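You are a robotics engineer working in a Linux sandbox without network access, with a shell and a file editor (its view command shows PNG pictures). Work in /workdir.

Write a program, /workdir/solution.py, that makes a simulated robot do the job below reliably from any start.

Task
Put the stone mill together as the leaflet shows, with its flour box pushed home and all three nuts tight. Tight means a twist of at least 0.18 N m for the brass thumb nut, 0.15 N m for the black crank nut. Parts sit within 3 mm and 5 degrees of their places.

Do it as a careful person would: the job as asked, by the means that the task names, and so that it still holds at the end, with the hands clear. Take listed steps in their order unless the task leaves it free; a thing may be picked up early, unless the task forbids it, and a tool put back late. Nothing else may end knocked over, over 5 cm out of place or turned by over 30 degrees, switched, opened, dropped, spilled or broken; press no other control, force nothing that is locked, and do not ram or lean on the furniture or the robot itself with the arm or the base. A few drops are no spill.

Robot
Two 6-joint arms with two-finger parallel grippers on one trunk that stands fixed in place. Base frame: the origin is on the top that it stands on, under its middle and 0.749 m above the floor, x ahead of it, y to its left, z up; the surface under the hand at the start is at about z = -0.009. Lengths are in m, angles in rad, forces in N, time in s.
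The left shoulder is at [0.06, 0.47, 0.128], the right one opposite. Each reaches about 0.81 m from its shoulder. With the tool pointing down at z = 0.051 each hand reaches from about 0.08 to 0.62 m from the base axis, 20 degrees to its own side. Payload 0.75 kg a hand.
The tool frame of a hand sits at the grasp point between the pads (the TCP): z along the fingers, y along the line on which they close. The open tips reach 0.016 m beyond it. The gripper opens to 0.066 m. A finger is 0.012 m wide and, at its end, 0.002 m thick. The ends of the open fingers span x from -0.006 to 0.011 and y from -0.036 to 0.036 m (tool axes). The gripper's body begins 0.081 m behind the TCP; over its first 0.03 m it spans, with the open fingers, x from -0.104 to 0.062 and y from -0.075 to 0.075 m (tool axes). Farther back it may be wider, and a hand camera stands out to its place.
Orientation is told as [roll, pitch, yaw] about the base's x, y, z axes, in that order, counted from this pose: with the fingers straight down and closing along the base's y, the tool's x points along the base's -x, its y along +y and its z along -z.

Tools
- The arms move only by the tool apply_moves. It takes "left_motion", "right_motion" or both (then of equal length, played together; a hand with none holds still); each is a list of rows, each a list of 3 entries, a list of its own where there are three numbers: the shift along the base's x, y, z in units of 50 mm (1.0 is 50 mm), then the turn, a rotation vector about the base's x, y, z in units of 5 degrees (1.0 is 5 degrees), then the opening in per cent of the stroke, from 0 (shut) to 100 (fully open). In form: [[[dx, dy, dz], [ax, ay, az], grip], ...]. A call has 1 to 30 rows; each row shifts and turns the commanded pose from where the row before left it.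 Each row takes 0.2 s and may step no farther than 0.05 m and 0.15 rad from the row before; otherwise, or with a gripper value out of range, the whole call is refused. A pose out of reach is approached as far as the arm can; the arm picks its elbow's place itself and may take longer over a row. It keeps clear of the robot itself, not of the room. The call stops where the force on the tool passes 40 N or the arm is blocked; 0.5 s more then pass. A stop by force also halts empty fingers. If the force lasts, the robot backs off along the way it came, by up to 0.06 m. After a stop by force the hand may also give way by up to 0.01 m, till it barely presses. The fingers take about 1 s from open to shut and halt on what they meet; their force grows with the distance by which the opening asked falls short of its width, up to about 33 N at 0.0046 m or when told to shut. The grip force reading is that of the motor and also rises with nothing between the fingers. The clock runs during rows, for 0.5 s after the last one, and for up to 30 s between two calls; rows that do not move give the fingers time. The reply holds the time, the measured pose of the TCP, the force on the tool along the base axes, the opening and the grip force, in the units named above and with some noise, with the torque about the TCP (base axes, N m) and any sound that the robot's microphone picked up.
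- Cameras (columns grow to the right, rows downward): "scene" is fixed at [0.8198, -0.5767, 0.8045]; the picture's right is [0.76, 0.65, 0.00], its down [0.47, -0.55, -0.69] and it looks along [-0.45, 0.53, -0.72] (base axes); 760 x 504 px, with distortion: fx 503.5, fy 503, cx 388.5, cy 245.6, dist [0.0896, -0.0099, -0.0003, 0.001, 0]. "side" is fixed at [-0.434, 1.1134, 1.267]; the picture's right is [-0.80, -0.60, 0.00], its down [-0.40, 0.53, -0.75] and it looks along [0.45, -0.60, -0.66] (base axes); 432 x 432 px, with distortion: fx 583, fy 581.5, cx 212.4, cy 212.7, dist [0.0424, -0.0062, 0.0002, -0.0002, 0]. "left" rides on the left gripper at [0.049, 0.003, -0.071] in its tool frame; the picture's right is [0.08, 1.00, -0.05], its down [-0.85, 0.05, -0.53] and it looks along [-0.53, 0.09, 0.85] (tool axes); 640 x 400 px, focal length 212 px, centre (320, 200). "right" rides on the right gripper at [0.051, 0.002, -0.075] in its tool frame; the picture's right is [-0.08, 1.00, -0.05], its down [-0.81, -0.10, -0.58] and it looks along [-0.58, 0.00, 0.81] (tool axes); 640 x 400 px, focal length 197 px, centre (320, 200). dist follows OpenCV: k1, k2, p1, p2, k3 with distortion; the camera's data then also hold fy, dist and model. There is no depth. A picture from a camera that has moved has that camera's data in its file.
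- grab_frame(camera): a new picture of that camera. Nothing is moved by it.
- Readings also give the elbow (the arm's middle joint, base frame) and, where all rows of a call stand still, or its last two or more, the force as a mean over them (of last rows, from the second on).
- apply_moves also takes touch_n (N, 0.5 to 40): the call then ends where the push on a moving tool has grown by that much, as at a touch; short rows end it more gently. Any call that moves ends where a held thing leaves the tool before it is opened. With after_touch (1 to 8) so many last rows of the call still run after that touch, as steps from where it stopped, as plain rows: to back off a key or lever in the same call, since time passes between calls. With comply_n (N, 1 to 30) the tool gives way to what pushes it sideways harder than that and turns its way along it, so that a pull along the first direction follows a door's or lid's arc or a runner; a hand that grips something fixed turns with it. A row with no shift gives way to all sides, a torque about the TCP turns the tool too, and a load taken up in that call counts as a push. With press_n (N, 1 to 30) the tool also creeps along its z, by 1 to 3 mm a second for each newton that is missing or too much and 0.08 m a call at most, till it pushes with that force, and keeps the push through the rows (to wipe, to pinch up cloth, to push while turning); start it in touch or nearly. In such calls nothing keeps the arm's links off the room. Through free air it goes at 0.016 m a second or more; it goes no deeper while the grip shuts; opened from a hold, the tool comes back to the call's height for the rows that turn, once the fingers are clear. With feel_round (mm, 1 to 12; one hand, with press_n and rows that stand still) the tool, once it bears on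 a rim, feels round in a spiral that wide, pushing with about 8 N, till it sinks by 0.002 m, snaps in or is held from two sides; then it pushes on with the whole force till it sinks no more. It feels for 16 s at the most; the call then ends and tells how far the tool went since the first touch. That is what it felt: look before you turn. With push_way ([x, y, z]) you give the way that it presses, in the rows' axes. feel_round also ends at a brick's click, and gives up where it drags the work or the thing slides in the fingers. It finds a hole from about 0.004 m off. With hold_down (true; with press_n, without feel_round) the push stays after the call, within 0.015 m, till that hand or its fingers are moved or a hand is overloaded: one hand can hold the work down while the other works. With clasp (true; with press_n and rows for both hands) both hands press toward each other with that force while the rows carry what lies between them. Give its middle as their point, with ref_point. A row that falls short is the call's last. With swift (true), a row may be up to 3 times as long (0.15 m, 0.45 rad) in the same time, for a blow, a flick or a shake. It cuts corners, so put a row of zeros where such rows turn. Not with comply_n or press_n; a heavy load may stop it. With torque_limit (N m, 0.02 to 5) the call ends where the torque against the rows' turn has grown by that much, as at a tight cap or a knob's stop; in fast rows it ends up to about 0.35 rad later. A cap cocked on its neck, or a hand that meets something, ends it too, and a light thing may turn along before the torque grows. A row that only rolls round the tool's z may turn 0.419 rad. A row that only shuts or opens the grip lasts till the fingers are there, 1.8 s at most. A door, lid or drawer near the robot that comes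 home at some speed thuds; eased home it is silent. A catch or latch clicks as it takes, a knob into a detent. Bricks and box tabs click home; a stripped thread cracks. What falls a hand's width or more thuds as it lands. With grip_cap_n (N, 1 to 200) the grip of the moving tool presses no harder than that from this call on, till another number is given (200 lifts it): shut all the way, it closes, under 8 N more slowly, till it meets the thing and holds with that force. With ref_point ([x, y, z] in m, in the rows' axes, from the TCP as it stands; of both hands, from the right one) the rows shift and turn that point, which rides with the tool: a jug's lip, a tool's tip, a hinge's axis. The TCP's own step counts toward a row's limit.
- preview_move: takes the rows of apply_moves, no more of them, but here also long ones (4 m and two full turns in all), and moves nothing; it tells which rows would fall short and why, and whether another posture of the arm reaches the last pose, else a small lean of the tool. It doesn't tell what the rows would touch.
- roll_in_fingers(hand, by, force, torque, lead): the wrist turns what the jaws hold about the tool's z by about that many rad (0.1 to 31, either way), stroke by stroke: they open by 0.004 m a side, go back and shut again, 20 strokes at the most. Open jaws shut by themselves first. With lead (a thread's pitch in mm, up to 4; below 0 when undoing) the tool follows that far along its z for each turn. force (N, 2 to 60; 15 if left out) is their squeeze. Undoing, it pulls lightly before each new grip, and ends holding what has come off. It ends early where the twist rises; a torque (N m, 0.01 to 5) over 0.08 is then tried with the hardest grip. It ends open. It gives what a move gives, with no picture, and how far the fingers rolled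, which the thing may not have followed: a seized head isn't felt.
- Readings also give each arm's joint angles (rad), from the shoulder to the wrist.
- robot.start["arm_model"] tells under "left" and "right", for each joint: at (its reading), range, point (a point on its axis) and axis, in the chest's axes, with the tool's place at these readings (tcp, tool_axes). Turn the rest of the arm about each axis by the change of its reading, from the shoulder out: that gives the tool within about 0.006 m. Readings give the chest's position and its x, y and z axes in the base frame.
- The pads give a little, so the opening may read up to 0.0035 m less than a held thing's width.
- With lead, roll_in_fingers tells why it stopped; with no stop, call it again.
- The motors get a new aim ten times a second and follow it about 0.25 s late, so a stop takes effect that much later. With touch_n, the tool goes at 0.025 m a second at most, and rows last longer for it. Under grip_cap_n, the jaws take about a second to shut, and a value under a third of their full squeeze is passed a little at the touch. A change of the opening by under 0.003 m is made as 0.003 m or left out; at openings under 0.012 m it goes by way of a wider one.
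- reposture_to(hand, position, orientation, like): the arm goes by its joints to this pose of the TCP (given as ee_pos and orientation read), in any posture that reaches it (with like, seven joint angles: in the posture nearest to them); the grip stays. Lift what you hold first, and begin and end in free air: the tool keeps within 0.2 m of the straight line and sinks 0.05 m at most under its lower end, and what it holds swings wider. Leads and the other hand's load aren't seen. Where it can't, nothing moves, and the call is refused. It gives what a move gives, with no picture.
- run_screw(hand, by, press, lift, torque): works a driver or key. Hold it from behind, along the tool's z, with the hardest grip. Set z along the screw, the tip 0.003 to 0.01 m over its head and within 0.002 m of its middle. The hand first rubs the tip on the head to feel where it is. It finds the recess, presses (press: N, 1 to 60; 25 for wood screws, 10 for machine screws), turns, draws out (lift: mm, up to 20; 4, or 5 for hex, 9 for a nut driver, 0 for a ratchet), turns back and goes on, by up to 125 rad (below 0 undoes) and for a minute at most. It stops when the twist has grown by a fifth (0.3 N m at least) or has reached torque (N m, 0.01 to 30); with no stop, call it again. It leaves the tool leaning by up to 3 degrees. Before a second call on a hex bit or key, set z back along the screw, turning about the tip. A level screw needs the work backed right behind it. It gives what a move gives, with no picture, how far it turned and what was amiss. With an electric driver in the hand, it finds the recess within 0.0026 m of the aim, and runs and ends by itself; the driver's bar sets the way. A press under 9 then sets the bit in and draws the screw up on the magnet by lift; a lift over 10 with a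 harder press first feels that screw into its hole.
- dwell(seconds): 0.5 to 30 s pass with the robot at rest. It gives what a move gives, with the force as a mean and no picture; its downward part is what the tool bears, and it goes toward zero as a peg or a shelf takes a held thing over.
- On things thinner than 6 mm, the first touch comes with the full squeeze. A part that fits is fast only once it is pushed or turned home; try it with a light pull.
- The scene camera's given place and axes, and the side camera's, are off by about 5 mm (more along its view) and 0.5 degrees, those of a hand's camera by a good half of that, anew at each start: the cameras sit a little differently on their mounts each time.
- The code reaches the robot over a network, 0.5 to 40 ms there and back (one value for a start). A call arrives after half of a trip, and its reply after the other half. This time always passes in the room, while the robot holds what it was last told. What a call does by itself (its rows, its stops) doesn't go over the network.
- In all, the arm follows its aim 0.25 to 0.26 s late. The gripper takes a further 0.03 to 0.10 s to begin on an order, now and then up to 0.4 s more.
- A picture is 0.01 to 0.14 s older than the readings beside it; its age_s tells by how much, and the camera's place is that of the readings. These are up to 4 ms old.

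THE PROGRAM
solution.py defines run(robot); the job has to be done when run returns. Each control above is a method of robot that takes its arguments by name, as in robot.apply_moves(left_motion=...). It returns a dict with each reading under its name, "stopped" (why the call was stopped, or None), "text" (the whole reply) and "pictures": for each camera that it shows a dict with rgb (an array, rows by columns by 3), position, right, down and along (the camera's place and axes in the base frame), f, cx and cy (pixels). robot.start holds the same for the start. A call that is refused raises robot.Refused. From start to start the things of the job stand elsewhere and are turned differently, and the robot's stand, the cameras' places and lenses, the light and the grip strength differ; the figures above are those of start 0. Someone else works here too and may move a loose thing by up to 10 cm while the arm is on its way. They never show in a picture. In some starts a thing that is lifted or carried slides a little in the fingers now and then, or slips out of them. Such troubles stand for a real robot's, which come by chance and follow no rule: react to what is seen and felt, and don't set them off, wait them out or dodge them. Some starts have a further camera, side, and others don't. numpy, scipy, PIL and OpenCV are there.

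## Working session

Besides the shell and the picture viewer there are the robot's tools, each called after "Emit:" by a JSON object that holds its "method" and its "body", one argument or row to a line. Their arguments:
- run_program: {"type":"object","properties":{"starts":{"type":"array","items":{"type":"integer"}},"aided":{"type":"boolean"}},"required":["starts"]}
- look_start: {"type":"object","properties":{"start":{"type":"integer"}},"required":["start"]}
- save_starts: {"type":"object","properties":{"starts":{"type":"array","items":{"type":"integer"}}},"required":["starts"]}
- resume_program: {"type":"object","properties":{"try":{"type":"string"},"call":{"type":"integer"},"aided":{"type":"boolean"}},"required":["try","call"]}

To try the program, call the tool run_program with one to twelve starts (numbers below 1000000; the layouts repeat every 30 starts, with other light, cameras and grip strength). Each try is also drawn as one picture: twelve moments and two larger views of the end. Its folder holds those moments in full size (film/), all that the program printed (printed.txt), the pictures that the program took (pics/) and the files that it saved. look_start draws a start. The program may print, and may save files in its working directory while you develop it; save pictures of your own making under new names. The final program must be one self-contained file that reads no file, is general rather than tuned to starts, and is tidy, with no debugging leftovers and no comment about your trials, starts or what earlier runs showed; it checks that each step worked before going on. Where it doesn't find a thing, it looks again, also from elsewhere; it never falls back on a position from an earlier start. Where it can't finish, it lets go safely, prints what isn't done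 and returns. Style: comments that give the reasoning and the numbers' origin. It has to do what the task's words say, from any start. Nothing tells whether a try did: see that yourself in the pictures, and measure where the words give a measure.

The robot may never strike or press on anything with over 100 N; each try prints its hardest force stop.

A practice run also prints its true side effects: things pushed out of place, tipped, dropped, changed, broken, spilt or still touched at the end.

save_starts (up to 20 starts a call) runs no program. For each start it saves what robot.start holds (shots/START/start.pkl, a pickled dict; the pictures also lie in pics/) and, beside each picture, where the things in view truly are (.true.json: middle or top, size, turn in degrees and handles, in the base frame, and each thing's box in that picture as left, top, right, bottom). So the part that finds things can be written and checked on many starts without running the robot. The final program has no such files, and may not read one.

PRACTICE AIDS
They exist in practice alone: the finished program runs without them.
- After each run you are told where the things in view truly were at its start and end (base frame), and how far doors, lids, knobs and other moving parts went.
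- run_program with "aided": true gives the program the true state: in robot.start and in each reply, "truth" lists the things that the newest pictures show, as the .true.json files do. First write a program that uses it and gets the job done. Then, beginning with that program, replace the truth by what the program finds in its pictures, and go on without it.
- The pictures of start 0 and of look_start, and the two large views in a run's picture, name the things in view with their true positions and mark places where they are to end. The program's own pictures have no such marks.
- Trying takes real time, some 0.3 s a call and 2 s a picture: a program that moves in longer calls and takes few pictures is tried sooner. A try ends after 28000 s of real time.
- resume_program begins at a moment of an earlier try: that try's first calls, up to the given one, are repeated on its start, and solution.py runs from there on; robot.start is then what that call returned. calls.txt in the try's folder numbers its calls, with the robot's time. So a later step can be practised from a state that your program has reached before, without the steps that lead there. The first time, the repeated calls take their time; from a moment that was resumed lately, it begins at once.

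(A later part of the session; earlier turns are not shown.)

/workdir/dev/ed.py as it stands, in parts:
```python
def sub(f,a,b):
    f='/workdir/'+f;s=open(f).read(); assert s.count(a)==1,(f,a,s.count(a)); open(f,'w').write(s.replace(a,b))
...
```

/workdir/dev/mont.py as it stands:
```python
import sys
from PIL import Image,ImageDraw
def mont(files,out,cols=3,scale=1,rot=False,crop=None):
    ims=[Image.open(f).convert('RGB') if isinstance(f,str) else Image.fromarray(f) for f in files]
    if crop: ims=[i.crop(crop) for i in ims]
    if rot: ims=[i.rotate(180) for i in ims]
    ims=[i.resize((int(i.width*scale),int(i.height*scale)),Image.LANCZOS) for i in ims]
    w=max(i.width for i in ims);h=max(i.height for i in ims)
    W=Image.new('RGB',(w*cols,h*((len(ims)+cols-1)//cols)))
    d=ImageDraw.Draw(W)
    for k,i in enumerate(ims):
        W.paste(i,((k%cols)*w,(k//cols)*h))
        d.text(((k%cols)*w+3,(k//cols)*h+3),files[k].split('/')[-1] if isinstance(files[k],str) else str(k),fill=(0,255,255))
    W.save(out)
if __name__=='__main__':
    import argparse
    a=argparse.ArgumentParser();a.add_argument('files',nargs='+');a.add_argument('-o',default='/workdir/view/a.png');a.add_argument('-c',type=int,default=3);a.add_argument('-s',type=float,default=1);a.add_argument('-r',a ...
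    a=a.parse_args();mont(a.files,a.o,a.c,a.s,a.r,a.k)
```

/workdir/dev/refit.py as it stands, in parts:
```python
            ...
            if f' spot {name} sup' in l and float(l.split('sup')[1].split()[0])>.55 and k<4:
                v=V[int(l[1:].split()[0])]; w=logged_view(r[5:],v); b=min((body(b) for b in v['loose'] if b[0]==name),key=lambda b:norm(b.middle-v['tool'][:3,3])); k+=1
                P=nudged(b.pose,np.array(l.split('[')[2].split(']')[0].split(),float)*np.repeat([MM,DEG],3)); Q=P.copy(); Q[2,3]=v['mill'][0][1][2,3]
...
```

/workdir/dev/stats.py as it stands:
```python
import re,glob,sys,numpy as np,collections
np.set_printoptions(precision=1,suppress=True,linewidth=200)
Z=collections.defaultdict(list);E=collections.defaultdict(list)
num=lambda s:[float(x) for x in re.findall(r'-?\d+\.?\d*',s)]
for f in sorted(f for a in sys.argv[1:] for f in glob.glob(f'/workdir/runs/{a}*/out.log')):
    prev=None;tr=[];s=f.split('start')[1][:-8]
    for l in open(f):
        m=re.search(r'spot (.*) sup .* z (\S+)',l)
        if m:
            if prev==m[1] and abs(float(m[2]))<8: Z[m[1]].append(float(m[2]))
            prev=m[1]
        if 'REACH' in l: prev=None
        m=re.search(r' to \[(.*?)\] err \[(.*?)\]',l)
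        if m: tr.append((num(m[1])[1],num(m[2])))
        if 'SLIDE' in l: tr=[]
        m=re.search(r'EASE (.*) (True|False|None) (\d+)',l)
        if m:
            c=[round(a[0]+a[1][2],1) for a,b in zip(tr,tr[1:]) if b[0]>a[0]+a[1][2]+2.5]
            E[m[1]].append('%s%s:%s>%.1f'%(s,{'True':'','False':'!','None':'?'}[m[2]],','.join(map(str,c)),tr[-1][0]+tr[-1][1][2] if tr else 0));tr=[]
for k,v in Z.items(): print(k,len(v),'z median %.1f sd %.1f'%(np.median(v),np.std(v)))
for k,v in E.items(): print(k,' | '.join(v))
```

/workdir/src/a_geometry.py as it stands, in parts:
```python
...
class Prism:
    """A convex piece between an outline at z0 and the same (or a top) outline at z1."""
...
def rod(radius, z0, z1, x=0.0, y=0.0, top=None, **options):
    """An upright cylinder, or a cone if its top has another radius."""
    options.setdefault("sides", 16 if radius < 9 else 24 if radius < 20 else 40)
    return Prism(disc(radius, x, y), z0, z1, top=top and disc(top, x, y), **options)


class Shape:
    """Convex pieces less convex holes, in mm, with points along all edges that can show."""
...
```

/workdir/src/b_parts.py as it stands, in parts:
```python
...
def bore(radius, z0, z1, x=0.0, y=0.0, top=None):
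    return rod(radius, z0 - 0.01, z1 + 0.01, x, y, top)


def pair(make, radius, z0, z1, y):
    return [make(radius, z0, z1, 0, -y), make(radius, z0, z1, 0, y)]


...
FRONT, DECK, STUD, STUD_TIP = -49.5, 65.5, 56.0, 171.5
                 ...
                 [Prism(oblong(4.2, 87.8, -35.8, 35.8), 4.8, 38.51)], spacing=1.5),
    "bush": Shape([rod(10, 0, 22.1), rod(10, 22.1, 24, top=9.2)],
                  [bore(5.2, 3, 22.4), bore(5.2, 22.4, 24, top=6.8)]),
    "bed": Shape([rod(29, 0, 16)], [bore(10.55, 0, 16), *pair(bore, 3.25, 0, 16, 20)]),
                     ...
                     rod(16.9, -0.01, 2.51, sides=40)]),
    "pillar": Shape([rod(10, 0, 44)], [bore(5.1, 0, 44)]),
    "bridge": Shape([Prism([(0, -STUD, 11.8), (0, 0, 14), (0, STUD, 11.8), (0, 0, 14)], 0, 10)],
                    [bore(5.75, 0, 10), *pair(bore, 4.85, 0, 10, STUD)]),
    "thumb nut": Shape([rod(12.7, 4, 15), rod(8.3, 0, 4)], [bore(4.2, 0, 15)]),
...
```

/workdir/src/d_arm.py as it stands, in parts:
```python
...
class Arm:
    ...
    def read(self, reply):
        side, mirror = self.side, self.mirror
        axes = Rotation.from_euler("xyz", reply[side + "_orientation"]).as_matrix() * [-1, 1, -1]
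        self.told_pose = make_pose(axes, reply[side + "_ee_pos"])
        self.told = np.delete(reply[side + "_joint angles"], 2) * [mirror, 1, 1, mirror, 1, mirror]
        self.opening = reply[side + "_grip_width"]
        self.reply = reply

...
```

```bash
cd /workdir && sed -i 's/logged_view(r\[5:\],v)/logged_view(r,v)/' dev/refit.py && cat dev/build.sh dev/dry.py dev/hooks.py
```

```text
#!/bin/bash
# build.sh [dev file]: without argument the final program
cd /workdir
if [ -z "$1" ]; then cat src/*.py > solution.py; else cat src/*.py dev/hooks.py "$@" > solution.py; fi
python -c "import solution"
# whole flow on a kinematic stand-in with perfect vision
exec(open('/workdir/dev/lib.py').read());exec(open('/workdir/dev/mock.py').read().replace('from lib import *','').replace('__main__','x'))
import os,builtins
exec(compile(open('/workdir/dev/hooks.py').read(),'hooks','exec'));DRY=True
def fit_pose(views,bodies,*a,**k): return Fit(bodies[0].pose,.7,200)
def search(views,body,poses,*a,**k): return [(.7,p) for p in poses]
Arm.leads=lambda s,j:np.zeros((2,6))
class M2(Mock):
    def apply_moves(s,**k):
        r=Mock.apply_moves(s,**k);s.t=s.rows*.2+s.calls*.7
        for a in s.J.arms:
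            if a.side+'_motion' in k and a.grip==0: s.r[a.side+'_grip_width']=r[a.side+'_grip_width']=max(s.w-.0013,0)
        return dict(r,t=s.t)
class Dry(Job):
    def route(s,arm,E,w,c):
        t=time.time();r=Job.route(s,arm,E,w,c)
        if r is None or time.time()-t>2: s.o.append('!%s%.0fs'%('none'*(r is None),time.time()-t))
        return r
    def reach_for(s,part,plan,o): s.robot.r.w=plan.width;s.o.append('%s%s%.1f/%d'%('['*bool(norm(plan.goal[:2,3]-s.mill[0].pose[:2,3])>.1),part.name[:3]+'N'*('nut' in part.name)+plan.arm.side[0].upper(),plan.cost,tilt_of(plan.grasp))) if plan.cost>4.5 or norm(plan.goal[:2,3]-s.mill[0].pose[:2,3])>.1 else 0;Job.reach_for(s,part,plan,o)
    def turned_to_holes(s,stone,*a): return stone
    def check_hold(s,*a): pass
    def look_for(s,part,seat): s.loose.append(part)
    def look(s,arm): return View(s.robot.start['pictures'][arm.side])
    def twist(s,arm): return .4
    def screw(s,arm,T,*a): s.o.append('<%s a%d t%d>'%(arm.side[0],7.5*len(T)-7,180-lean(T[0])/DEG+.5));return Job.screw(s,arm,T,*a)
def dry(n,prep=None):
    os.makedirs(f'/tmp/dry/{n}',exist_ok=True);os.chdir(f'/tmp/dry/{n}');R=M2(n);t=time.time()
    def main(tap):
        L=layout(Job,n);J=R.J=Dry(tap);J.o=[]
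        for k in('scale','loose','table','mill'):setattr(J,k,getattr(L,k))
        for a in J.arms:J.park(a)
        prep and prep(J)
        J.work()
    globals()['_print']=lambda *a,**k: builtins.print(*a,**k) if k else R.J.o.append('\n     '+' '.join(a)) if 'together' not in a[0] else 0
    dev_run(R,main);builtins.print(n,'%.0fs sim %.0f'%(time.time()-t,R.t),*R.J.o,flush=True)
if __name__=='__main__':
    for n in map(int,sys.argv[1:]): dry(n)


# ---------------------------------------------------------------- dev only
import pickle, sys, time, traceback
np.set_printoptions(precision=2, suppress=True, linewidth=220)
class Tap:
    def __init__(s, robot, n=0):
        s.t0 = time.time(); s.r = robot; s.start = robot.start; s.Refused = robot.Refused; s.n = n; s.t = 0; s.truth = {}; s.last = []
        s.f = open('out.log', 'w'); s.views = []; s.moves = []; s.take(robot.start); s.texts = open('texts.log', 'w')
    def take(s, r):
        s.t = r.get('t', s.t)
        if r.get('truth') and r.get('pictures'):
            s.last = r['truth']
            for t in r['truth']:
                s.truth[(t['name'], tuple(t['centre']))] = t
    def __getattr__(s, k):
        def call(**kw):
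            s.n += 1
            if time.time() - s.t0 > LIMIT: raise RuntimeError('out of real time')
            try: r = getattr(s.r, k)(**kw)
            except s.Refused as e: log('   REFUSED', k, e); raise
            s.take(r)
            L = [l for l in r.get('text', '').split('\n') if l and not l.startswith(('left_', 'right_', 'chest', 't:', 'left joints', 'right joints'))]
            if k != 'grab_frame': print(s.n, k, {a: (len(b) if a.endswith('motion') else b) for a, b in kw.items()}, L, file=s.texts)
            if r.get('stopped'): log('   STOP', k, r['stopped'])
            for l in L:
                if 'out of reach' in l: log('   REACH', l[-90:])
                if 'sound' in l.lower() or 'heard' in l.lower(): log('   SOUND', l)
            return r
        return call
TAP = None; DRY = False; LIMIT = 1e9
def log(*a):
    if TAP is None: print(*a)
    else: print('[%d %.0fs]' % (TAP.n, TAP.t), *a, file=TAP.f, flush=True)
def wrap_method(cls, name):
    def deco(fn):
        old = getattr(cls, name)
        setattr(cls, name, lambda self, *a, **k: fn(old, self, *a, **k))
    return deco
def brief(b): return None if b is None else (b.name, b.pose.copy(), b.scale)
@wrap_method(Bench, 'look')
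def _(old, self, arm):
    v = old(self, arm); v.n = TAP.n
    TAP.views.append(dict(n=TAP.n, side=arm.side, pose=v.pose.copy(), tool=arm.pose, told=arm.told, told_pose=arm.told_pose, opening=arm.opening, mount=arm.mount, other=(self.other(arm).joints, self.other(arm).opening),
                          mill=[brief(b) for b in self.mill], loose=[brief(b) for b in self.loose], held={a.side: brief(a.held) for a in self.arms}, truth=TAP.last, scale=self.scale))
    return v
@wrap_method(Arm, 'follow')
def _(old, self, path, *a, **k):
    q0, l0 = self.joints, self.lead.copy()
    r = old(self, path, *a, **k)
    TAP.moves.append(dict(n=TAP.n, side=self.side, q0=q0, l0=l0, path=np.array(path), q1=self.joints, l1=self.lead.copy(), k=k, ok=r, held=self.held and self.held.name, F=self.reply[self.side + '_wrist_force'], T=self.reply[self.side + '_ft_torque'], w=self.opening, g=self.reply[self.side + '_finger_force']))
    return r
def dev_run(robot, fn, n=0):
    global TAP
    TAP = Tap(robot, n); t = time.process_time()
    try: fn(TAP)
    except Exception:
        log(traceback.format_exc()); print('CRASH', traceback.format_exc()[-300:])
    log('cpu', time.process_time() - t)
    pickle.dump((TAP.views, TAP.moves), open('log.pkl', 'wb')); TAP.texts.close()
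def overlay(view,bodies,others=(),k=3,crop=None,rot=True,pad=12,size=None):
    P=[view.project(view.edges(b,[*others,*[o for o in bodies if o is not b]])[0]) for b in bodies]
    if crop=='auto':
        A=np.vstack(P)
        if len(A)==0: A=np.array([[0,0],view.size])
        c=(A.min(0)+A.max(0))/2;h=min((A.max(0)-A.min(0)).max()/2+pad,199)
        c=np.clip(c,h,view.size-h);crop=(int(c[0]-h),int(c[1]-h),int(c[0]-h)+int(2*h),int(c[1]-h)+int(2*h))
    if crop is None: crop=(0,0,*view.size)
    im=view.picture['rgb'].astype(np.float32)[crop[1]:crop[3],crop[0]:crop[2]]
    if size: k=size/max(im.shape[:2])
    im=cv2.resize(im,None,fx=k,fy=k,interpolation=cv2.INTER_CUBIC).clip(0,255)
    im=(255*(im/255)**0.8).astype(np.uint8)
    for i,p in enumerate(P):
        for u in (p-crop[:2]+0.5)*k-0.5: cv2.circle(im,(int(round(u[0]*8)),int(round(u[1]*8))),6,[(0,255,0),(255,0,255),(0,255,255),(255,255,0)][i%4],-1,cv2.LINE_AA,3)
    return np.ascontiguousarray(im[::-1,::-1]) if rot and view.size[0]==640 else im
TN={'flour box':'box','brass bush':'bush','grey bed stone':'bed','steel spindle':'spindle','beige runner stone':'runner','stone casing':'casing','wooden hopper':'hopper','black pillar':'pillar','green bridge':'bridge','orange crank':'crank','brass thumb nut':'thumb nut','black crank nut':'crank nut','spindle block':'block'}
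def true_bodies(T,sc):
    out=[]
    for t in T:
        P=shift(*t['centre'][:2],t['foot_top_z'][0])@turn(2,t['yaw']*DEG)
        if t['name']=='leaflet': out.append(Body('leaflet',LEAFLET,P,t['size'][0]/.420))
        elif t['name'] in TN:
            n=TN[t['name']];S=SHAPES[n]
            if n in('casing','bridge','box','bed'):P=P@turn(2,np.pi/2)
            out.append(Body(n,S,P@shift(*(-S.middle[:2]*sc*MM)),sc))
    return out

import os
from PIL import Image
def note(view, bodies, tag='', others=()):
    if TAP is None or DRY: return
    os.makedirs('ov', exist_ok=True)
    Image.fromarray(overlay(view, bodies, others, crop='auto', size=480, pad=25)).save('ov/%04d%s.jpg' % (getattr(view, 'n', TAP.n), tag), quality=90)
def mm(step): return np.r_[step[:3] * 1000, step[3:] / DEG].round(1)
def true_now(name): return [(t['centre'], t['yaw'], t['tilt'], t['foot_top_z']) for t in TAP.last if TN.get(t['name']) == name]
class Pk(pickle.Pickler):
    def persistent_id(s, o):
        if o is TAP: return 'tap'
        if isinstance(o, Seat): return SEATS.index(o)
        if isinstance(o, type) and globals().get(o.__name__) is o: return o.__name__
        if isinstance(o, Shape):
            for k, v in {**globals(), **SHAPES}.items():
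                if v is o: return k
class Up(pickle.Unpickler):
    def persistent_load(s, k): return TAP if k == 'tap' else SEATS[k] if isinstance(k, int) else {**globals(), **SHAPES}[k]
def save_state(J, tag):
    if DRY: return
    with open('state_%d.pkl' % TAP.n, 'wb') as f: Pk(f).dump(J.__dict__)
    pickle.dump((TAP.views, TAP.moves), open('log.pkl', 'wb'))
def load_state(cls, path):
    J = cls.__new__(cls); J.__dict__.update(Up(open(path, 'rb')).load()); TAP.n = int(path.split('_')[-1][:-4])
    for a in J.arms: a.read(TAP.start)
    TAP.start = pickle.load(open('/workdir/shots/%d/start.pkl' % (int(path.split('start')[1].split('/')[0]) % 30), 'rb'))
    return J
def in_mill(J, P): return np.r_[J.mill[0].to_shape(P[:3, 3]), step_between(np.eye(4), inverse(J.mill[0].pose @ turn(2, heading(inverse(J.mill[0].pose) @ P))) @ P)[3:5] / DEG, heading(inverse(J.mill[0].pose) @ P) / DEG].round(1)
def true_in_mill(J, name):
    return [(J.mill[0].to_shape(np.r_[c[:2], z[0]]).round(1).tolist(), round(y - heading(J.mill[0].pose) / DEG), t) for c, y, t, z in true_now(name) if norm(c[:2] - J.mill[0].pose[:2, 3]) < .12]
def after(cls, name, before=None):
    """log after a method, whatever way it ends; a fault in the logging must not end the run"""
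    def deco(fn):
        old = getattr(cls, name)
        def new(self, *a, **k):
            r = b = None
            try: b = before and before(self, *a, **k)
            except Exception: log('HOOK', name, traceback.format_exc()[-200:])
            try: r = old(self, *a, **k); return r
            finally:
                try: fn(self, r, b, *a, **k)
                except Exception: log('HOOK', name, traceback.format_exc()[-200:])
        setattr(cls, name, new)
    return deco
_print = print
def print(*a, **k):
    _print(*a, **k)
    if not k and TAP: log('PRINT', *a)
def tilt_of(g): return round(lean(g @ turn(0, np.pi)) / DEG * np.sign(g[2, 0]))
@after(Hands, 'spot', lambda s, p, *a: p.pose)
def _(s, f, P, part, views, reach):
    if not QUIET: log('  spot', part.name, f and 'sup %.2f n %d' % (f.support, f.count), mm(step_between(P, part.pose)), 'z %.1f' % ((part.pose[2, 3] - s.table) * 1000), '' if f else true_now(part.name)); note(views[-1], [part], 'spot')
@after(Hands, 'check_hold', lambda s, arm, v: arm.held.pose)
def _(s, f, P, arm, view):
    log('  hold', 'sup %.2f n %d' % (f.support, f.count), mm(step_between(P, arm.held.pose)), 'w %.1f' % (arm.opening * 1000))
    note(view, [arm.held.at(view.pose @ inverse(arm.mount) @ arm.held.pose)] + (s.mill if norm(arm.pose[:2, 3] - s.mill[0].pose[:2, 3]) < (.22 if arm.held.name == 'box' else .1) else []), 'hold')
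QUIET = []
@after(MillFinder, 'anchor', lambda s, v, *a: v.pose @ shift(z=.09))
def _(s, c, P, *a): QUIET or log('  anchor', None if c is None else mm(step_between(P, c @ P)))
@after(MillFinder, 'calibrate', lambda s, b: QUIET.append(1))
def _(s, V, _, b): QUIET.pop(); log('MILL', b.pose[:3, 3] * 1000, 'yaw %.1f scale %.4f' % (heading(b.pose) / DEG, b.scale), V and len(V), [round(t['size'][2] / .1484, 3) for t in TAP.truth.values() if 'steel' in t['name']], [round(t['yaw'] + 90) for t in TAP.truth.values() if t['name'] == 'leaflet'])
@after(Hands, 'tell_way_up', lambda s, p: QUIET.append(1))
def _(s, r, _, p): QUIET.pop(); log('WAYUP', p.name, p.middle * 1000, p.pose[:3, 2], true_now(p.name))
@after(Surveyor, 'fit_leaflet')
def _(s, r, _, *a): log('LEAFLET', [(b.pose[:2, 3] * 1000, round(heading(b.pose) / DEG)) for b in r], [(t['centre'][:2], t['yaw']) for t in TAP.truth.values() if t['name'] == 'leaflet'])
@after(Surveyor, 'identify')
def _(s, r, _, names, views, *a):
    log('IDENT', len(views), '%d/%d' % (len(r), len(names)), *['%s:%.0f%s' % (p.name, 1000 * min([norm(p.middle[:2] - t['centre'][:2]) for t in TAP.truth.values() if TN.get(t['name']) == p.name] or [-.001]), '^%d' % (lean(p.pose) / DEG) * bool(lean(p.pose) > .1)) for p in r])
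@after(Arm, 'settle', lambda *a, **k: TAP.n)
def _(s, r, n, goal, *a, **k): log('  settle', TAP.n - n, mm(step_between(goal, s.pose)))
TRACE = []
def traced(s, r, _, goal, *a, **k):
    if TRACE and s.held:
        log('    to', in_mill(TRACE[0], goal @ s.held.pose)[[0, 2]], 'err', mm(step_between(goal @ s.held.pose, s.pose @ s.held.pose)), 'F', np.array(s.reply[s.side + '_wrist_force']).round(), 'push %.0f' % PUSH[0] if 'torques' in k else '')
PUSH = [0]
after(Arm, 'push', lambda s, g, p, f: PUSH.__setitem__(0, norm(f)))(lambda *a: 0)
after(Arm, 'move')(traced); after(Arm, 'wriggle')(traced)
@after(Fitter, 'ease_down', lambda s, *a: (TRACE.append(s), TAP.n)[1])
def _(s, r, n, a, seat, goal): TRACE.clear(); log(' EASE', seat.name, r, TAP.n - n, a.held and in_mill(s, a.pose @ a.held.pose), true_in_mill(s, seat.name))
@after(Drawer, 'slide', lambda s, *a: TRACE.append(s))
def _(s, r, n, a, *_): TRACE.clear(); log(' SLIDE', r, a.held and in_mill(s, a.pose @ a.held.pose))
@after(Fitter, 'measure_spindle')
def _(s, r, _, views): log(' SPINDLE', in_mill(s, s.named('spindle').pose), ' '.join('%.2f/%d' % (f.support, in_mill(s, f.pose)[5]) for f in r or []), true_in_mill(s, 'spindle'))
@after(Fitter, 'measure_among')
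def _(s, r, _, part, poses, views):
    log(' SEEN', part.name, len(views), '%.2f' % r, in_mill(s, part.pose), true_in_mill(s, part.name))
    for v in views: note(v, [part], 'seen', s.others(part))
@after(Hands, 'reach_for', lambda s, part, plan, o: log('REACH', part.name, plan.arm.side, 'cost %.1f tilt %d w %.0f' % (plan.cost, tilt_of(plan.grasp), plan.width * 1000), part.pose[:3, 3] * 1000, '->', plan.goal[:3, 3] * 1000))
def _(*a): pass
TW = []
@after(Screwer, 'twist')
def _(s, r, *a): TW.append(r)
@after(Screwer, 'pull_tight')
def _(s, r, _, arm, T): s.look(arm); log(' PULL', np.array(TW), true_in_mill(s, s.mill[-1].name), true_in_mill(s, 'crank')); TW.clear()
@after(Screwer, 'screw', lambda s, arm, T, nut, seat: log('SCREW', nut.name, arm.side, 'arc', 7.5 * (len(T) - 1), 'tilt', round(180 - lean(T[0]) / DEG), in_mill(s, nut.pose)))
def _(s, r, *a): log(' SCREWED', r)
@after(Screwer, 'cage')
def _(s, r, _, plan): v = s.look(plan.arm); log('CAGE', plan.arm.side, tilt_of(plan.grasp), true_in_mill(s, 'crank')); note(v, [s.named('crank')], 'cage')
@after(Job, 'get_bearings')
def _(s, *a): save_state(s, 'bearings')
@wrap_method(Job, 'do_step')
def _(old, s, seat):
    if s.mill: save_state(s, 'before ' + seat.name)
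    log('=====', seat.name); old(s, seat)
```

```bash
cd /workdir && cat dev/lib.py dev/ed.py dev/par.sh dev/pics.py; time python dev/refit.py bush pillar bridge 2>&1 | tail -30
```

```text
import glob,sys,pickle,time
sys.path.insert(0,'/workdir/dev')
for _f in sorted(glob.glob('/workdir/src/*.py')): exec(compile(open(_f).read(),_f,'exec'))
from mont import mont
import truth
np.set_printoptions(precision=2,suppress=True,linewidth=220)
def overlay(view,bodies,others=(),k=3,crop=None,rot=True,pad=12,size=None):
    P=[view.project(view.edges(b,[*others,*[o for o in bodies if o is not b]])[0]) for b in bodies]
    if crop=='auto':
        A=np.vstack(P)
        if len(A)==0: A=np.array([[0,0],view.size])
        c=(A.min(0)+A.max(0))/2;h=min((A.max(0)-A.min(0)).max()/2+pad,199)
        c=np.clip(c,h,view.size-h);crop=(int(c[0]-h),int(c[1]-h),int(c[0]-h)+int(2*h),int(c[1]-h)+int(2*h))
    if crop is None: crop=(0,0,*view.size)
    im=view.picture['rgb'].astype(np.float32)[crop[1]:crop[3],crop[0]:crop[2]]
    if size: k=size/max(im.shape[:2])
    im=cv2.resize(im,None,fx=k,fy=k,interpolation=cv2.INTER_CUBIC).clip(0,255)
    im=(255*(im/255)**0.8).astype(np.uint8)
    for i,p in enumerate(P):
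        for u in (p-crop[:2]+0.5)*k-0.5: cv2.circle(im,(int(round(u[0]*8)),int(round(u[1]*8))),6,[(0,255,0),(255,0,255),(0,255,255),(255,255,0)][i%4],-1,cv2.LINE_AA,3)
    return np.ascontiguousarray(im[::-1,::-1]) if rot and view.size[0]==640 else im
from scipy.spatial import cKDTree
R0=np.diag([-1.,1,-1])
def rpose(r,h): return make_pose(Rotation.from_euler('xyz',r[h+'_orientation']).as_matrix()@R0,r[h+'_ee_pos'])
def coarse(v,b,reach=40,rolls=(-4,-2,0,2,4),zooms=(0.94,0.97,1,1.03,1.06)):
    best=(-1,b.pose)
    ax=unit(b.middle-v.eye)
    for r in rolls:
        for z in zooms:
            P=shift(*v.eye)@nudged(np.eye(4),np.r_[(z-1)*(b.middle-v.eye),ax*r*DEG])@shift(*-v.eye)@b.pose
            for re in (reach,8):
                pts,al=v.edges(b.at(P),gap=5)
                if len(pts)<8: s=-1;break
                S=v.shift_scores(pts,al,re);j,i=np.unravel_index(S.argmax(),S.shape);s=S.max()
                c=pts.mean(0);a=unit(c-v.eye);a2=v.rays(v.project(c)+[i-re,j-re])
                P=shift(*v.eye)@nudged(np.eye(4),np.r_[0,0,0,np.cross(a,a2)])@shift(*-v.eye)@P
            if s>best[0]: best=(s,P)
    return best
def fitdims(fn,D,free,obs,spreads=(3,2,1.5,1,1),sig=3.0,verbose=True):
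    """obs: list of dict(views,pose,prior,leeway,scale); fn(D)->Shape"""
    D=dict(D)
    for sp in spreads:
        S=fn(D);pert=[]
        feat=lambda P,T:np.c_[P,3*unit(T)]
        for k in free:
            S2=fn({**D,k:D[k]+0.02});pert.append((S2,cKDTree(feat(S2.points,S2.tangents))))
        fn(D)
        n=len(free);H=np.eye(n)/sig**2;g=np.zeros(n);sup=[];keep=[]
        for o in obs:
            b=Body('x',S,o['pose'],o.get('scale',1))
            f=fit_pose(o['views'],[b],o['leeway'],spreads=(sp,),prior=o['prior'],others=o.get('others',()));o['pose']=f.pose;b=b.at(f.pose);sup.append(f.support);o['fit']=f
            J=[];W=[];Rr=[]
            for v in o['views']:
                P,A=v.edges(b,o.get('others',()))
                if len(P)<3: continue
                m,w,sl=match_edges(v,P,A,sp);Pl=b.to_shape(P);Al=A@b.pose[:3,:3]
                cols=[]
                for S2,T in pert:
                    i=T.query(feat(Pl,Al))[1];d=S2.points[i]-Pl;t2=unit(S2.tangents[i]);d-=t2*np.sum(d*t2,1)[:,None]
                    d[norm(d)>0.06]=0
                    cols.append(np.sum(sl*(d@b.pose[:3,:3].T*b.scale*MM),1)/0.02)
                J.append(np.c_[np.array(cols).T,sl,np.cross(P-b.pose[:3,3],sl)]);W.append(w);Rr.append(m)
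            if not J: continue
            J=np.vstack(J);W=np.concatenate(W)/2.25;Rr=np.concatenate(Rr)
            A=(J.T*W)@J;bb=(J.T*W)@Rr;K=np.diag(1/np.maximum(o['leeway'],1e-6)**2)
            A[n:,n:]+=K;bb[n:]+=K@step_between(o['pose'],o['prior'])
            X=np.linalg.solve(A[n:,n:],np.c_[A[n:,:n],bb[n:]]);H+=A[:n,:n]-A[:n,n:]@X[:,:n];g+=bb[:n]-A[:n,n:]@X[:,n];keep.append((o,X))
        dx=np.linalg.solve(H,g)
        for o,X in keep:o['pose']=nudged(o['pose'],X[:,n]-X[:,:n]@dx)
        for k,x in zip(free,dx):D[k]=float(D[k]+x)
    if verbose:
        print('support',np.round(np.mean(sup),3),np.round(np.min(sup),3))
        print(', '.join(f'{k}={D[k]:.2f}({s:.2f})' for k,s in zip(free,np.sqrt(np.diag(np.linalg.inv(H))))))
    return D
def fingers0(w=66,m=1.5):
    P=[]
    for s in(-1,1):
        yy=lambda a,b:sorted((s*a,s*b))
        P.append(Prism(oblong(-30-m,24+m,*yy(w/2+7.4-m,w/2+37+m)),-64,16+m,top=oblong(-2.2-m,7.6+m,*yy(w/2-m,w/2+1.5+m))))
    return Shape(P,[],50)
def tips0(w=66):
    P=[]
    for s in(-1,1):
        yy=lambda a,b:sorted((s*a,s*b))
        P.append(Prism(oblong(-19.9,17.75,*yy(w/2+4.74,w/2+24.4)),-35,16,top=oblong(-2.23,7.61,*yy(w/2,w/2+1.53))))
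    S=Shape(P,[],0.5);k=S.points[:,2]>-20
    for a in('points','tangents','face_a','face_b','crease'):setattr(S,a,getattr(S,a)[k])
    S.crease[:]=False
    return S
def mount0(pic,r,h):
    v=View(pic);v.pose=inverse(rpose(r,h))@v.pose
    b=Body('f',tips0(r[h+'_grip_width']*1000),np.eye(4));P,A=v.edges(b);Sx=v.shift_scores(P,A,25);j,i=np.unravel_index(cv2.blur(Sx,(5,5)).argmax(),Sx.shape)
    c=np.array([0,0,0.005]);a2=v.rays(v.project(c)+[i-25,j-25]);t=v.eye+a2*norm(c-v.eye)-c
    f=fit_pose([v],[b.at(shift(*t))],[.003]*3+[.005]*3,spreads=(8,6,4,3,2,1),prior=np.eye(4))
    return inverse(f.pose)@v.pose,v.pose,f.support
import json
from PIL import Image
def load_pic(run,n,cam):
    calls=[int(l.split()[0]) for l in open(f'{run}/calls.txt') if 'grab' in l]
    fs=sorted([x for x in glob.glob(f'{run}/pics/*.png') if '/000_' not in x],key=lambda x:int(x.split('/')[-1].split('_')[0]))
    f=fs[calls.index(n)-len(calls)];assert cam in f.split('/')[-1],(f,cam)
    p=json.load(open(f[:-3]+'json'));p['rgb']=np.array(Image.open(f).convert('RGB'));return p
class Fake:
    def __init__(s,n): s.start=pickle.load(open(f'/workdir/shots/{n%30}/start.pkl','rb'))
def set_arm(a,q,w=0.066):
    a.told=np.array(q,float);a.told_pose=a.forward(a.told);a.opening=w
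TN={'flour box':'box','brass bush':'bush','grey bed stone':'bed','steel spindle':'spindle','beige runner stone':'runner','stone casing':'casing','wooden hopper':'hopper','black pillar':'pillar','green bridge':'bridge','orange crank':'crank','brass thumb nut':'thumb nut','black crank nut':'crank nut','spindle block':'block'}
def true_bodies(T,sc):
    out=[]
    for t in T:
        P=shift(*t['centre'][:2],t['foot_top_z'][0])@turn(2,t['yaw']*DEG)
        if t['name']=='leaflet': out.append(Body('leaflet',LEAFLET,P,t['size'][0]/.420))
        elif t['name'] in TN:
            n=TN[t['name']];S=SHAPES[n]
            if n in('casing','bridge','box','bed'):P=P@turn(2,np.pi/2)
            out.append(Body(n,S,P@shift(*(-S.middle[:2]*sc*MM)),sc))
    return out
def layout(cls,s):
    J=cls(Fake(s));T=truth.things(s);J.scale=truth.scale(T)*1.031;J.loose=true_bodies(T,J.scale);J.table=min(b.pose[2,3] for b in J.loose)
    P=pickle.load(open('/workdir/dev/mills.pkl','rb'))[s];P=(P[0] if isinstance(P,(tuple,list)) else P).copy();P[2,3]=J.table
    h=[heading(b.pose)+np.pi/2 for b in J.loose if b.name=='leaflet']
    if np.cos(heading(P)-(h[0] if h else 0))<0 and s not in(20,):P=P@turn(2,np.pi)
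    J.mill=[Body('base',BASE,P,J.scale)]
    for a in J.arms:set_arm(a,[0,-.55,1.7,0,1.7,0])
    return J
ALL={**SHAPES,'base':BASE,'leaflet':LEAFLET}
def body(b): return Body(b[0],ALL[b[0]],b[1],b[2])
def logged_view(r,v): return View(load_pic(r,v['n'],v['side']),v['pose'],[Body('g',gripper_shape(round(v['opening']*1000)),v['tool'])])
class Up(pickle.Unpickler):
    def persistent_load(s,k): return None if k=='tap' else SEATS[k] if isinstance(k,int) else {**globals(),**SHAPES}[k]
class Rec:
    """a recorded survey run"""
    def __init__(s,r,cls=None):
        s.r=r;s.views,_=pickle.load(open(r+'/log.pkl','rb'));s.extra=pickle.load(open(r+'/extra.pkl','rb'));s.n=int(r.split('start')[1])
        cls=cls or Surveyor;J=s.J=cls.__new__(cls);J.__dict__.update(Up(open(sorted(glob.glob(r+'/state_*.pkl'),key=lambda f:int(f.split('_')[-1][:-4]))[0],'rb')).load())
        s.truth=true_bodies(s.extra['truth'],J.scale)
    def view(s,v,pose=None):
        V=logged_view(s.r,v);V.n=v['n']
        if pose is not None: V.blockers[0].pose=pose@inverse(V.pose)@V.blockers[0].pose;V.pose=pose
        o=s.J.arms[v['side']=='left'];sh,el,t=o.frames(v['other'][0])
        V.blockers+=[Body('g',gripper_shape(round(v['other'][1]*1000)),t),Body('f',LINK,el),Body('u',LINK,sh@turn(1,.2))]
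        return V
    def survey(s):
        D={v['n']:v for v in s.views};return [s.view(D[n],P) for n,P in s.extra['views']]
    def fixed(s): return [View(load_pic(s.r,n,c)) for n,c in zip(s.extra['fixed'],('scene','side'))]
def sub(f,a,b):
    f='/workdir/'+f;s=open(f).read(); assert s.count(a)==1,(f,a,s.count(a)); open(f,'w').write(s.replace(a,b))
def between(f,a,b,new):
    f='/workdir/'+f;s=open(f).read(); assert s.count(a)==1,(f,a,s.count(a)); i=s.index(a); j=s.index(b,i+1) if b else len(s); open(f,'w').write(s[:i]+new+s[j:])
#!/bin/bash
# par.sh script args... : split args over two processes
s=$1; shift; L=("$@"); h=$(( (${#L[@]}+1)/2 )); export OMP_NUM_THREADS=1 OPENBLAS_NUM_THREADS=1
python $s ${L[@]:0:$h} > /tmp/par_a.txt 2>&1 & python $s ${L[@]:$h} > /tmp/par_b.txt 2>&1; wait; cat /tmp/par_a.txt /tmp/par_b.txt
# usage: pics.py run n[:x0,y0,x1,y1] ... ; montage of the raw pictures of these calls
import sys,glob,json,numpy as np,cv2
sys.path.insert(0,'/workdir/dev')
from mont import mont
from PIL import Image
def path(run,n):
    calls=[int(l.split()[0]) for l in open(f'{run}/calls.txt') if 'grab' in l]
    fs=sorted([x for x in glob.glob(f'{run}/pics/*.png') if '/000_' not in x],key=lambda x:int(x.split('/')[-1].split('_')[0]))
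    return fs[calls.index(n)-len(calls)]
if __name__=='__main__':
    ims=[];run=None;W=760;cols=2
    for a in sys.argv[1:]:
        if 'start' in a: run='/workdir/runs/'+a.split('/')[-1];continue
        if a[0]=='w': W=int(a[1:]);continue
        if a[0]=='c': cols=int(a[1:]);continue
        n,*c=a.split(':');im=np.array(Image.open(path(run,int(n))).convert('RGB'))
        if im.shape[1]==640: im=im[::-1,::-1]
        if c: x0,y0,x1,y1=map(int,c[0].split(','));im=im[y0:y1,x0:x1]
        k=W/im.shape[1];im=cv2.resize(im,None,fx=k,fy=k,interpolation=cv2.INTER_CUBIC)
        im=(255*(im/255)**0.7).astype(np.uint8);cv2.putText(im,run[-3:]+':'+n,(20,14),0,.45,(0,255,255));ims.append(im)
    mont(ims,'/workdir/view/a.png',cols)
bush 59
support 0.676 0.539
c=21.51(0.09), t=9.17(0.02), i=5.30(0.03), d=22.59(0.97), o=6.76(0.03), f=9.24(0.23), b=0.90(0.12)
  z -0.9503284869556237 0.9313456628970532
pillar 24
support 0.711 0.553
r=9.68(0.02), c=44.02(0.06), t=9.73(0.03), i=5.14(0.05), f=8.30(0.28), b=1.88(0.18)
  z -0.056018392251243325 1.4322037501575848
bridge 18
support 0.744 0.597
e=11.75(0.03), m=13.72(0.04), i=5.80(0.05), j=4.80(0.04), b=0.20(0.18), h=8.98(0.14)
  z -0.17864491611403005 0.9560563153013502
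real	0m26.255s
user	0m26.130s
sys	0m0.480s
```

View /workdir/view/a.png

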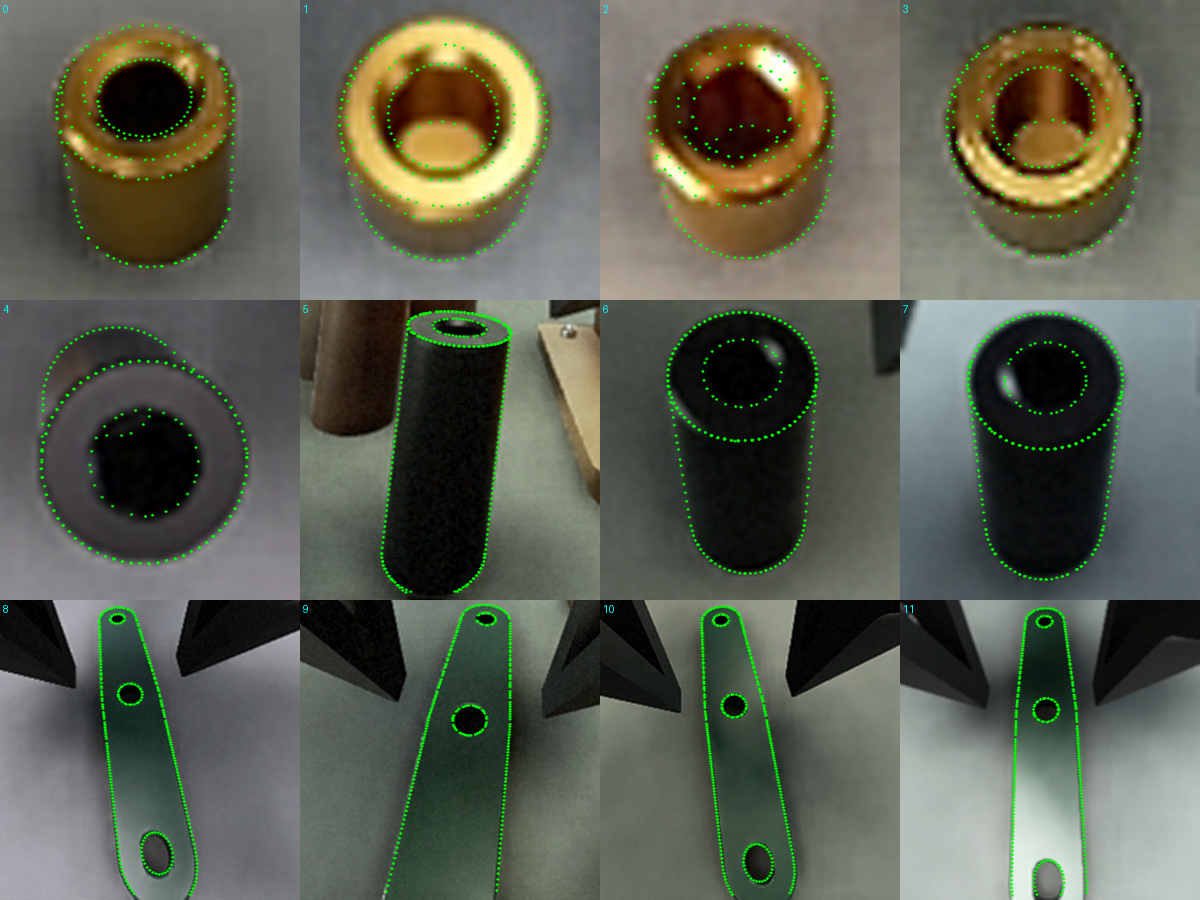

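```bash
cd /workdir && python - <<'E'
s=open('dev/refit.py').read()
i=s.index('FN=dict');j=s.index('ims=[]')
s=s[:i]+'''FN=dict(bush=(lambda D:Shape([rod(D['r'],0,D['c']),rod(D['r'],D['c'],24,top=D['t'])],[bore(D['i'],3,22.4),bore(D['i'],22.4,24,top=D['o'])]),dict(r=10,c=22.1,t=9.2,i=5.2,o=6.8),'r c t i o'),
 pillar=(lambda D:Shape([rod(D['r'],0,44)],[bore(D['i'],0,44)]),dict(r=10,i=5.1),'r i'),
 bridge=(lambda D:Shape([Prism([(0,-STUD,D['e']),(0,0,D['m']),(0,STUD,D['e']),(0,0,D['m'])],0,10)],[bore(D['i'],0,10),*pair(bore,D['j'],0,10,STUD)]),dict(e=11.8,m=14,i=5.75,j=4.85),'e m i j'))
'''+s[j:]
open('dev/refit.py','w').write(s)
E
python dev/refit.py bush pillar bridge 2>&1 | tail -30; python dev/stats.py 023 2>&1 | head -30
```

```text
bush 59
support 0.697 0.507
r=9.63(0.02), c=21.36(0.09), t=9.16(0.02), i=5.28(0.04), o=6.75(0.03)
  z -0.1367446735869365 0.7193375275829854
pillar 24
support 0.667 0.543
r=9.59(0.03), i=5.28(0.05)
  z -0.16501779111830805 1.4182067926789095
bridge 18
support 0.691 0.571
e=11.58(0.03), m=13.62(0.04), i=5.81(0.04), j=4.97(0.03)
  z -0.5595046736377851 0.9755112676530374
thumb nut 16 z median -0.2 sd 1.1
box 45 z median 5.0 sd 3.4
bush 18 z median -1.5 sd 2.3
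bed 11 z median 0.1 sd 0.6
spindle 9 z median 3.3 sd 0.8
runner 11 z median -0.2 sd 0.5
casing 8 z median -0.2 sd 0.7
hopper 8 z median -0.1 sd 0.7
pillar 14 z median -2.7 sd 1.8
bridge 11 z median -1.4 sd 1.0
crank 5 z median 0.4 sd 0.5
crank nut 5 z median -0.3 sd 0.5
bush 120:62.5>53.8 | 122!:63.2,63.6,64.2,64.4,65.0,64.9,65.0,65.0,64.1,64.7>69.7 | 122:>53.5 | 123!:60.3,59.8,59.6,68.2,62.3,65.3,69.0,58.9,65.1,59.4>62.9 | 123:>51.8 | 124:>54.7 | 128!:64.7,62.5,63.3,62.9,65.8,64.8,64.9,64.9,64.6,64.9>68.3 | 128!:60.9,61.8,60.2,61.2,61.2,62.3,65.0,62.1,65.0,62.0>65.7 | 132:>52.9 | 137:>54.2 | 140:>53.9 | 146:>53.1
bed 120:>66.3 | 122:>66.0 | 123!:68.1,69.5,69.4,69.5,69.3,69.7,69.4,69.4,69.1,69.5>71.6 | 124:>65.9 | 132:>65.8 | 137!:70.6,70.0,70.3,70.5,70.4,70.4,70.2,69.5,69.1,69.2>70.8 | 140:68.2>66.9 | 146:>65.9
spindle 120:>55.7 | 122:>56.9 | 123:>55.9 | 124:>57.0 | 132:>57.2 | 137:89.8,81.7,81.5,79.7,78.9,72.7>55.1 | 140:>56.8 | 146:76.0,76.1>55.9
runner 122!:88.8,88.3,88.8,88.6,88.5,87.7,88.5,87.8,87.7,87.4>92.6 | 123:86.9,85.7,86.0,86.4,86.6,85.2>83.4 | 124:185.7>82.9 | 132:>83.2 | 137:88.3>81.9 | 140!:86.9,87.3,87.5,87.2,87.6,86.7,87.5,86.7,88.8,87.1>90.6
casing 122:170.2>64.6 | 123:>65.2 | 124:156.8>65.9 | 132:>65.8 | 137:154.6,155.0>65.1 | 140:>64.1
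hopper 122:>103.4 | 123:>102.8 | 124:>103.4 | 132:>102.8 | 137:>103.3 | 140:>102.9
pillar 122:>109.0 | 122:>108.4 | 123:>107.4 | 123:>108.8 | 124:>109.3 | 124:>107.7 | 132:>108.9 | 132:>107.2 | 137:166.8,166.4,159.0>108.1 | 137:167.1,167.3,106.9>106.8 | 140:>108.5 | 140:168.0>109.7
bridge 122:>153.2 | 123:>152.7 | 124:169.6,168.7,168.7,168.9>153.1 | 132:198.5,205.7,203.4,202.7,197.1>152.8 | 137:>153.9 | 140:>153.2
thumb nut 122:>171.5 | 122?:172.0,172.2,172.7,172.4,172.5,172.4,172.6,172.4>174.9 | 123:>170.6 | 123!:173.3,172.8,172.8,173.1,172.9,173.2,173.1,173.0,173.0,173.0>173.7 | 124:>171.0 | 124:>170.4 | 132:>171.4 | 132:>171.9 | 137!:171.9,172.1,172.1,172.2,172.4,172.4,172.6,172.6,172.0,171.8>172.3 | 137:173.4,173.6,172.0>171.7 | 140!:173.1,173.0,172.7,172.9,172.7,173.3,173.6,173.0,173.8,174.0>176.2 | 140:172.9,172.4,171.8>171.7 | 140:172.0>171.7
crank 123:>184.8 | 124:>184.7 | 132:>185.0 | 140:>186.0
crank nut 123:>202.1 | 124:>203.1 | 132:205.5>205.0 | 140:>203.4
```

```bash
cd /workdir && python - <<'E'
exec(open('dev/ed.py').read())
f='src/b_parts.py'
sub(f,'''Shape([rod(10, 0, 22.1), rod(10, 22.1, 24, top=9.2)],
                  [bore(5.2, 3, 22.4), bore(5.2, 22.4, 24, top=6.8)])''','''Shape([rod(9.65, 0, 21.4), rod(9.65, 21.4, 24, top=9.15)],
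                  [bore(5.3, 3, 22.4), bore(5.3, 22.4, 24, top=6.75)])''')
sub(f,'Shape([rod(10, 0, 44)], [bore(5.1, 0, 44)])','Shape([rod(9.6, 0, 44)], [bore(5.2, 0, 44)])')
sub(f,'''Prism([(0, -STUD, 11.8), (0, 0, 14), (0, STUD, 11.8), (0, 0, 14)], 0, 10)],
                    [bore(5.75, 0, 10), *pair(bore, 4.85, 0, 10, STUD)])''','''Prism([(0, -STUD, 11.5), (0, 0, 13.6), (0, STUD, 11.5), (0, 0, 13.6)], 0, 10)],
                    [bore(5.8, 0, 10), *pair(bore, 4.9, 0, 10, STUD)])''')
E
ls runs | grep -E '^02[3-7]' | tr '\n' ' '; du -sh runs; df -h /workdir | tail -1; (dev/par.sh dev/dry.py $(seq 0 29) > /tmp/dry_all.txt 2>&1 &) ; grep -E 'CAGE|PULL|SCREW|SEEN crank' runs/023_start124/out.log runs/023_start132/out.log runs/023_start123/out.log runs/023_start140/out.log| tail -40 | cut -c1-260
```

```text
023_start120 023_start122 023_start123 023_start124 023_start128 023_start129 023_start132 023_start137 023_start140 023_start143 023_start144 023_start146 024_start122 025_start122 026_start122 027_start151 027_start152 027_start153 027_start155 027_start156 027_start157 027_start158 027_start160 027_start161 027_start163 027_start167 027_start170 2.7G	runs
/dev/vda        252G  4.4G   77G   6% /
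runs/023_start124/out.log:[1199 2238s] SCREW crank nut left arc 285.0 tilt 0 [  0.3   1.1 203.2   0.    0.    0. ]
runs/023_start124/out.log:[1279 2438s]  PULL [0.01 0.03 0.02 0.05 0.07 0.03 0.08] [([-8.7, 2.4, 199.5], 36, 0)] [([-8.2, -36.7, 187.1], -90, 1)]
runs/023_start124/out.log:[1298 2457s]  PULL [0.02 0.2  0.23 0.26 0.3  0.38] [([-7.7, 3.3, 199.5], -4, 1)] [([-11.0, -35.6, 187.1], -95, 1)]
runs/023_start124/out.log:[1300 2460s]  SCREWED True
runs/023_start124/out.log:[1314 2482s]  SEEN crank nut 2 0.55 [  0.8  -1.  196.7   0.9   0.2   1.8] [([-8.7, 2.4, 198.5], -1, 1)]
runs/023_start132/out.log:[889 1483s] SCREW thumb nut left arc 292.5 tilt 0 [ -0.  -56.  171.1   0.    0.    0. ]
runs/023_start132/out.log:[949 1632s]  PULL [0.24 0.26 0.28 0.34] [([-6.4, -54.8, 164.6], 43, 0)] []
runs/023_start132/out.log:[951 1635s]  SCREWED True
runs/023_start132/out.log:[985 1681s] SCREW thumb nut left arc 277.5 tilt 0 [ -0.   56.  170.7   0.    0.    0. ]
runs/023_start132/out.log:[1050 1834s]  PULL [0.22 0.23 0.31] [([-5.9, 58.0, 164.6], -142, 0), ([-6.4, -53.9, 164.6], 43, 0)] []
runs/023_start132/out.log:[1052 1837s]  SCREWED True
runs/023_start132/out.log:[1105 1920s]  SEEN crank 1 0.78 [ -0.   -0.8 187.3   0.1   5.9 -82.9] [([-0.6, -40.2, 178.5], -83, 5)]
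runs/023_start132/out.log:[1137 1969s]  SEEN crank nut 1 0.69 [ -0.7  -1.2 205.    0.6   2.  -44.6] [([-5.2, 0.0, 204.5], 49, 1)]
runs/023_start132/out.log:[1150 1994s] CAGE right 70 [([-2.6, -40.1, 178.5], -86, 6)]
runs/023_start132/out.log:[1150 1994s] SCREW crank nut left arc 285.0 tilt 0 [ -0.9  -1.  205.    0.    0.    0. ]
runs/023_start132/out.log:[1233 2194s]  PULL [0.1  0.16 0.17 0.22 0.23 0.26 0.32] [([-5.1, 2.0, 199.5], -8, 1)] [([-8.4, -37.8, 187.5], -95, 1)]
runs/023_start132/out.log:[1235 2197s]  SCREWED True
runs/023_start132/out.log:[1250 2220s]  SEEN crank nut 2 0.66 [ -0.1  -1.7 197.9   0.7   0.6   0.6] [([-5.2, 0.0, 198.5], -6, 1)]
runs/023_start123/out.log:[915 1599s] SCREW thumb nut right arc 292.5 tilt 0 [  0.  -56.  170.8   0.    0.    0. ]
runs/023_start123/out.log:[995 1810s]  PULL [0.15 0.21 0.26 0.32] [([-3.5, -55.9, 165.2], -170, 0)] []
runs/023_start123/out.log:[997 1814s]  SCREWED True
runs/023_start123/out.log:[1066 1913s] SCREW thumb nut left arc 135.0 tilt 40 [  0.   56.  171.4   0.    0.    0. ]
runs/023_start123/out.log:[1189 2174s]  PULL [0.18 0.17 0.16 0.09 0.09 0.08 0.2  0.31] [([-3.5, -55.9, 165.2], -170, 0), ([-2.9, 56.3, 165.2], -126, 0)] []
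runs/023_start123/out.log:[1191 2177s]  SCREWED True
runs/023_start123/out.log:[1244 2264s]  SEEN crank 1 0.80 [ -0.4  -0.6 188.   -1.3   7.1 -90.2] [([-3.4, -42.2, 179.0], -92, 6)]
runs/023_start123/out.log:[1270 2300s]  SEEN crank nut 1 0.62 [  1.   -0.2 201.2  -0.1  -0.5  75.4] [([-3.3, -1.9, 204.3], 74, 1)]
runs/023_start123/out.log:[1280 2316s] CAGE right -30 [([-3.4, -42.2, 179.0], -91, 5)]
runs/023_start123/out.log:[1280 2316s] SCREW crank nut left arc 112.5 tilt 50 [  0.2  -0.3 201.2   0.    0.    0. ]
runs/023_start123/out.log:[1413 2572s]  SCREWED None
runs/023_start140/out.log:[1111 1905s] SCREW thumb nut left arc 195.0 tilt 0 [  0.  -56.  172.4   0.    0.    0. ]
runs/023_start140/out.log:[1198 2118s]  PULL [0.08 0.14 0.19 0.27 0.28 0.34] [([1.1, -56.3, 164.2], -107, 0)] []
runs/023_start140/out.log:[1200 2120s]  SCREWED True
runs/023_start140/out.log:[1237 2175s] SCREW thumb nut left arc 285.0 tilt 0 [  0.   56.  172.8   0.    0.    0. ]
runs/023_start140/out.log:[1317 2381s]  PULL [0.13 0.1  0.23 0.21 0.25 0.33] [([1.1, -56.3, 164.2], -107, 0), ([1.0, 55.1, 164.2], -5, 0)] []
runs/023_start140/out.log:[1319 2383s]  SCREWED True
runs/023_start140/out.log:[1365 2457s]  SEEN crank 1 0.69 [  1.    0.3 187.8   0.4   6.1 -94.4] [([-3.3, -41.4, 178.0], -95, 5)]
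runs/023_start140/out.log:[1391 2494s]  SEEN crank nut 1 0.64 [   0.1   -0.5  204.7   -1.4   -0.2 -150.1] [([1.4, -1.0, 204.4], 36, 0)]
runs/023_start140/out.log:[1402 2511s] CAGE left 30 [([1.9, -42.1, 178.0], -90, 5)]
runs/023_start140/out.log:[1402 2511s] SCREW crank nut right arc 45.0 tilt 50 [  0.4   0.2 204.7   0.    0.    0. ]
runs/023_start140/out.log:[1569 2734s]  SCREWED None
```

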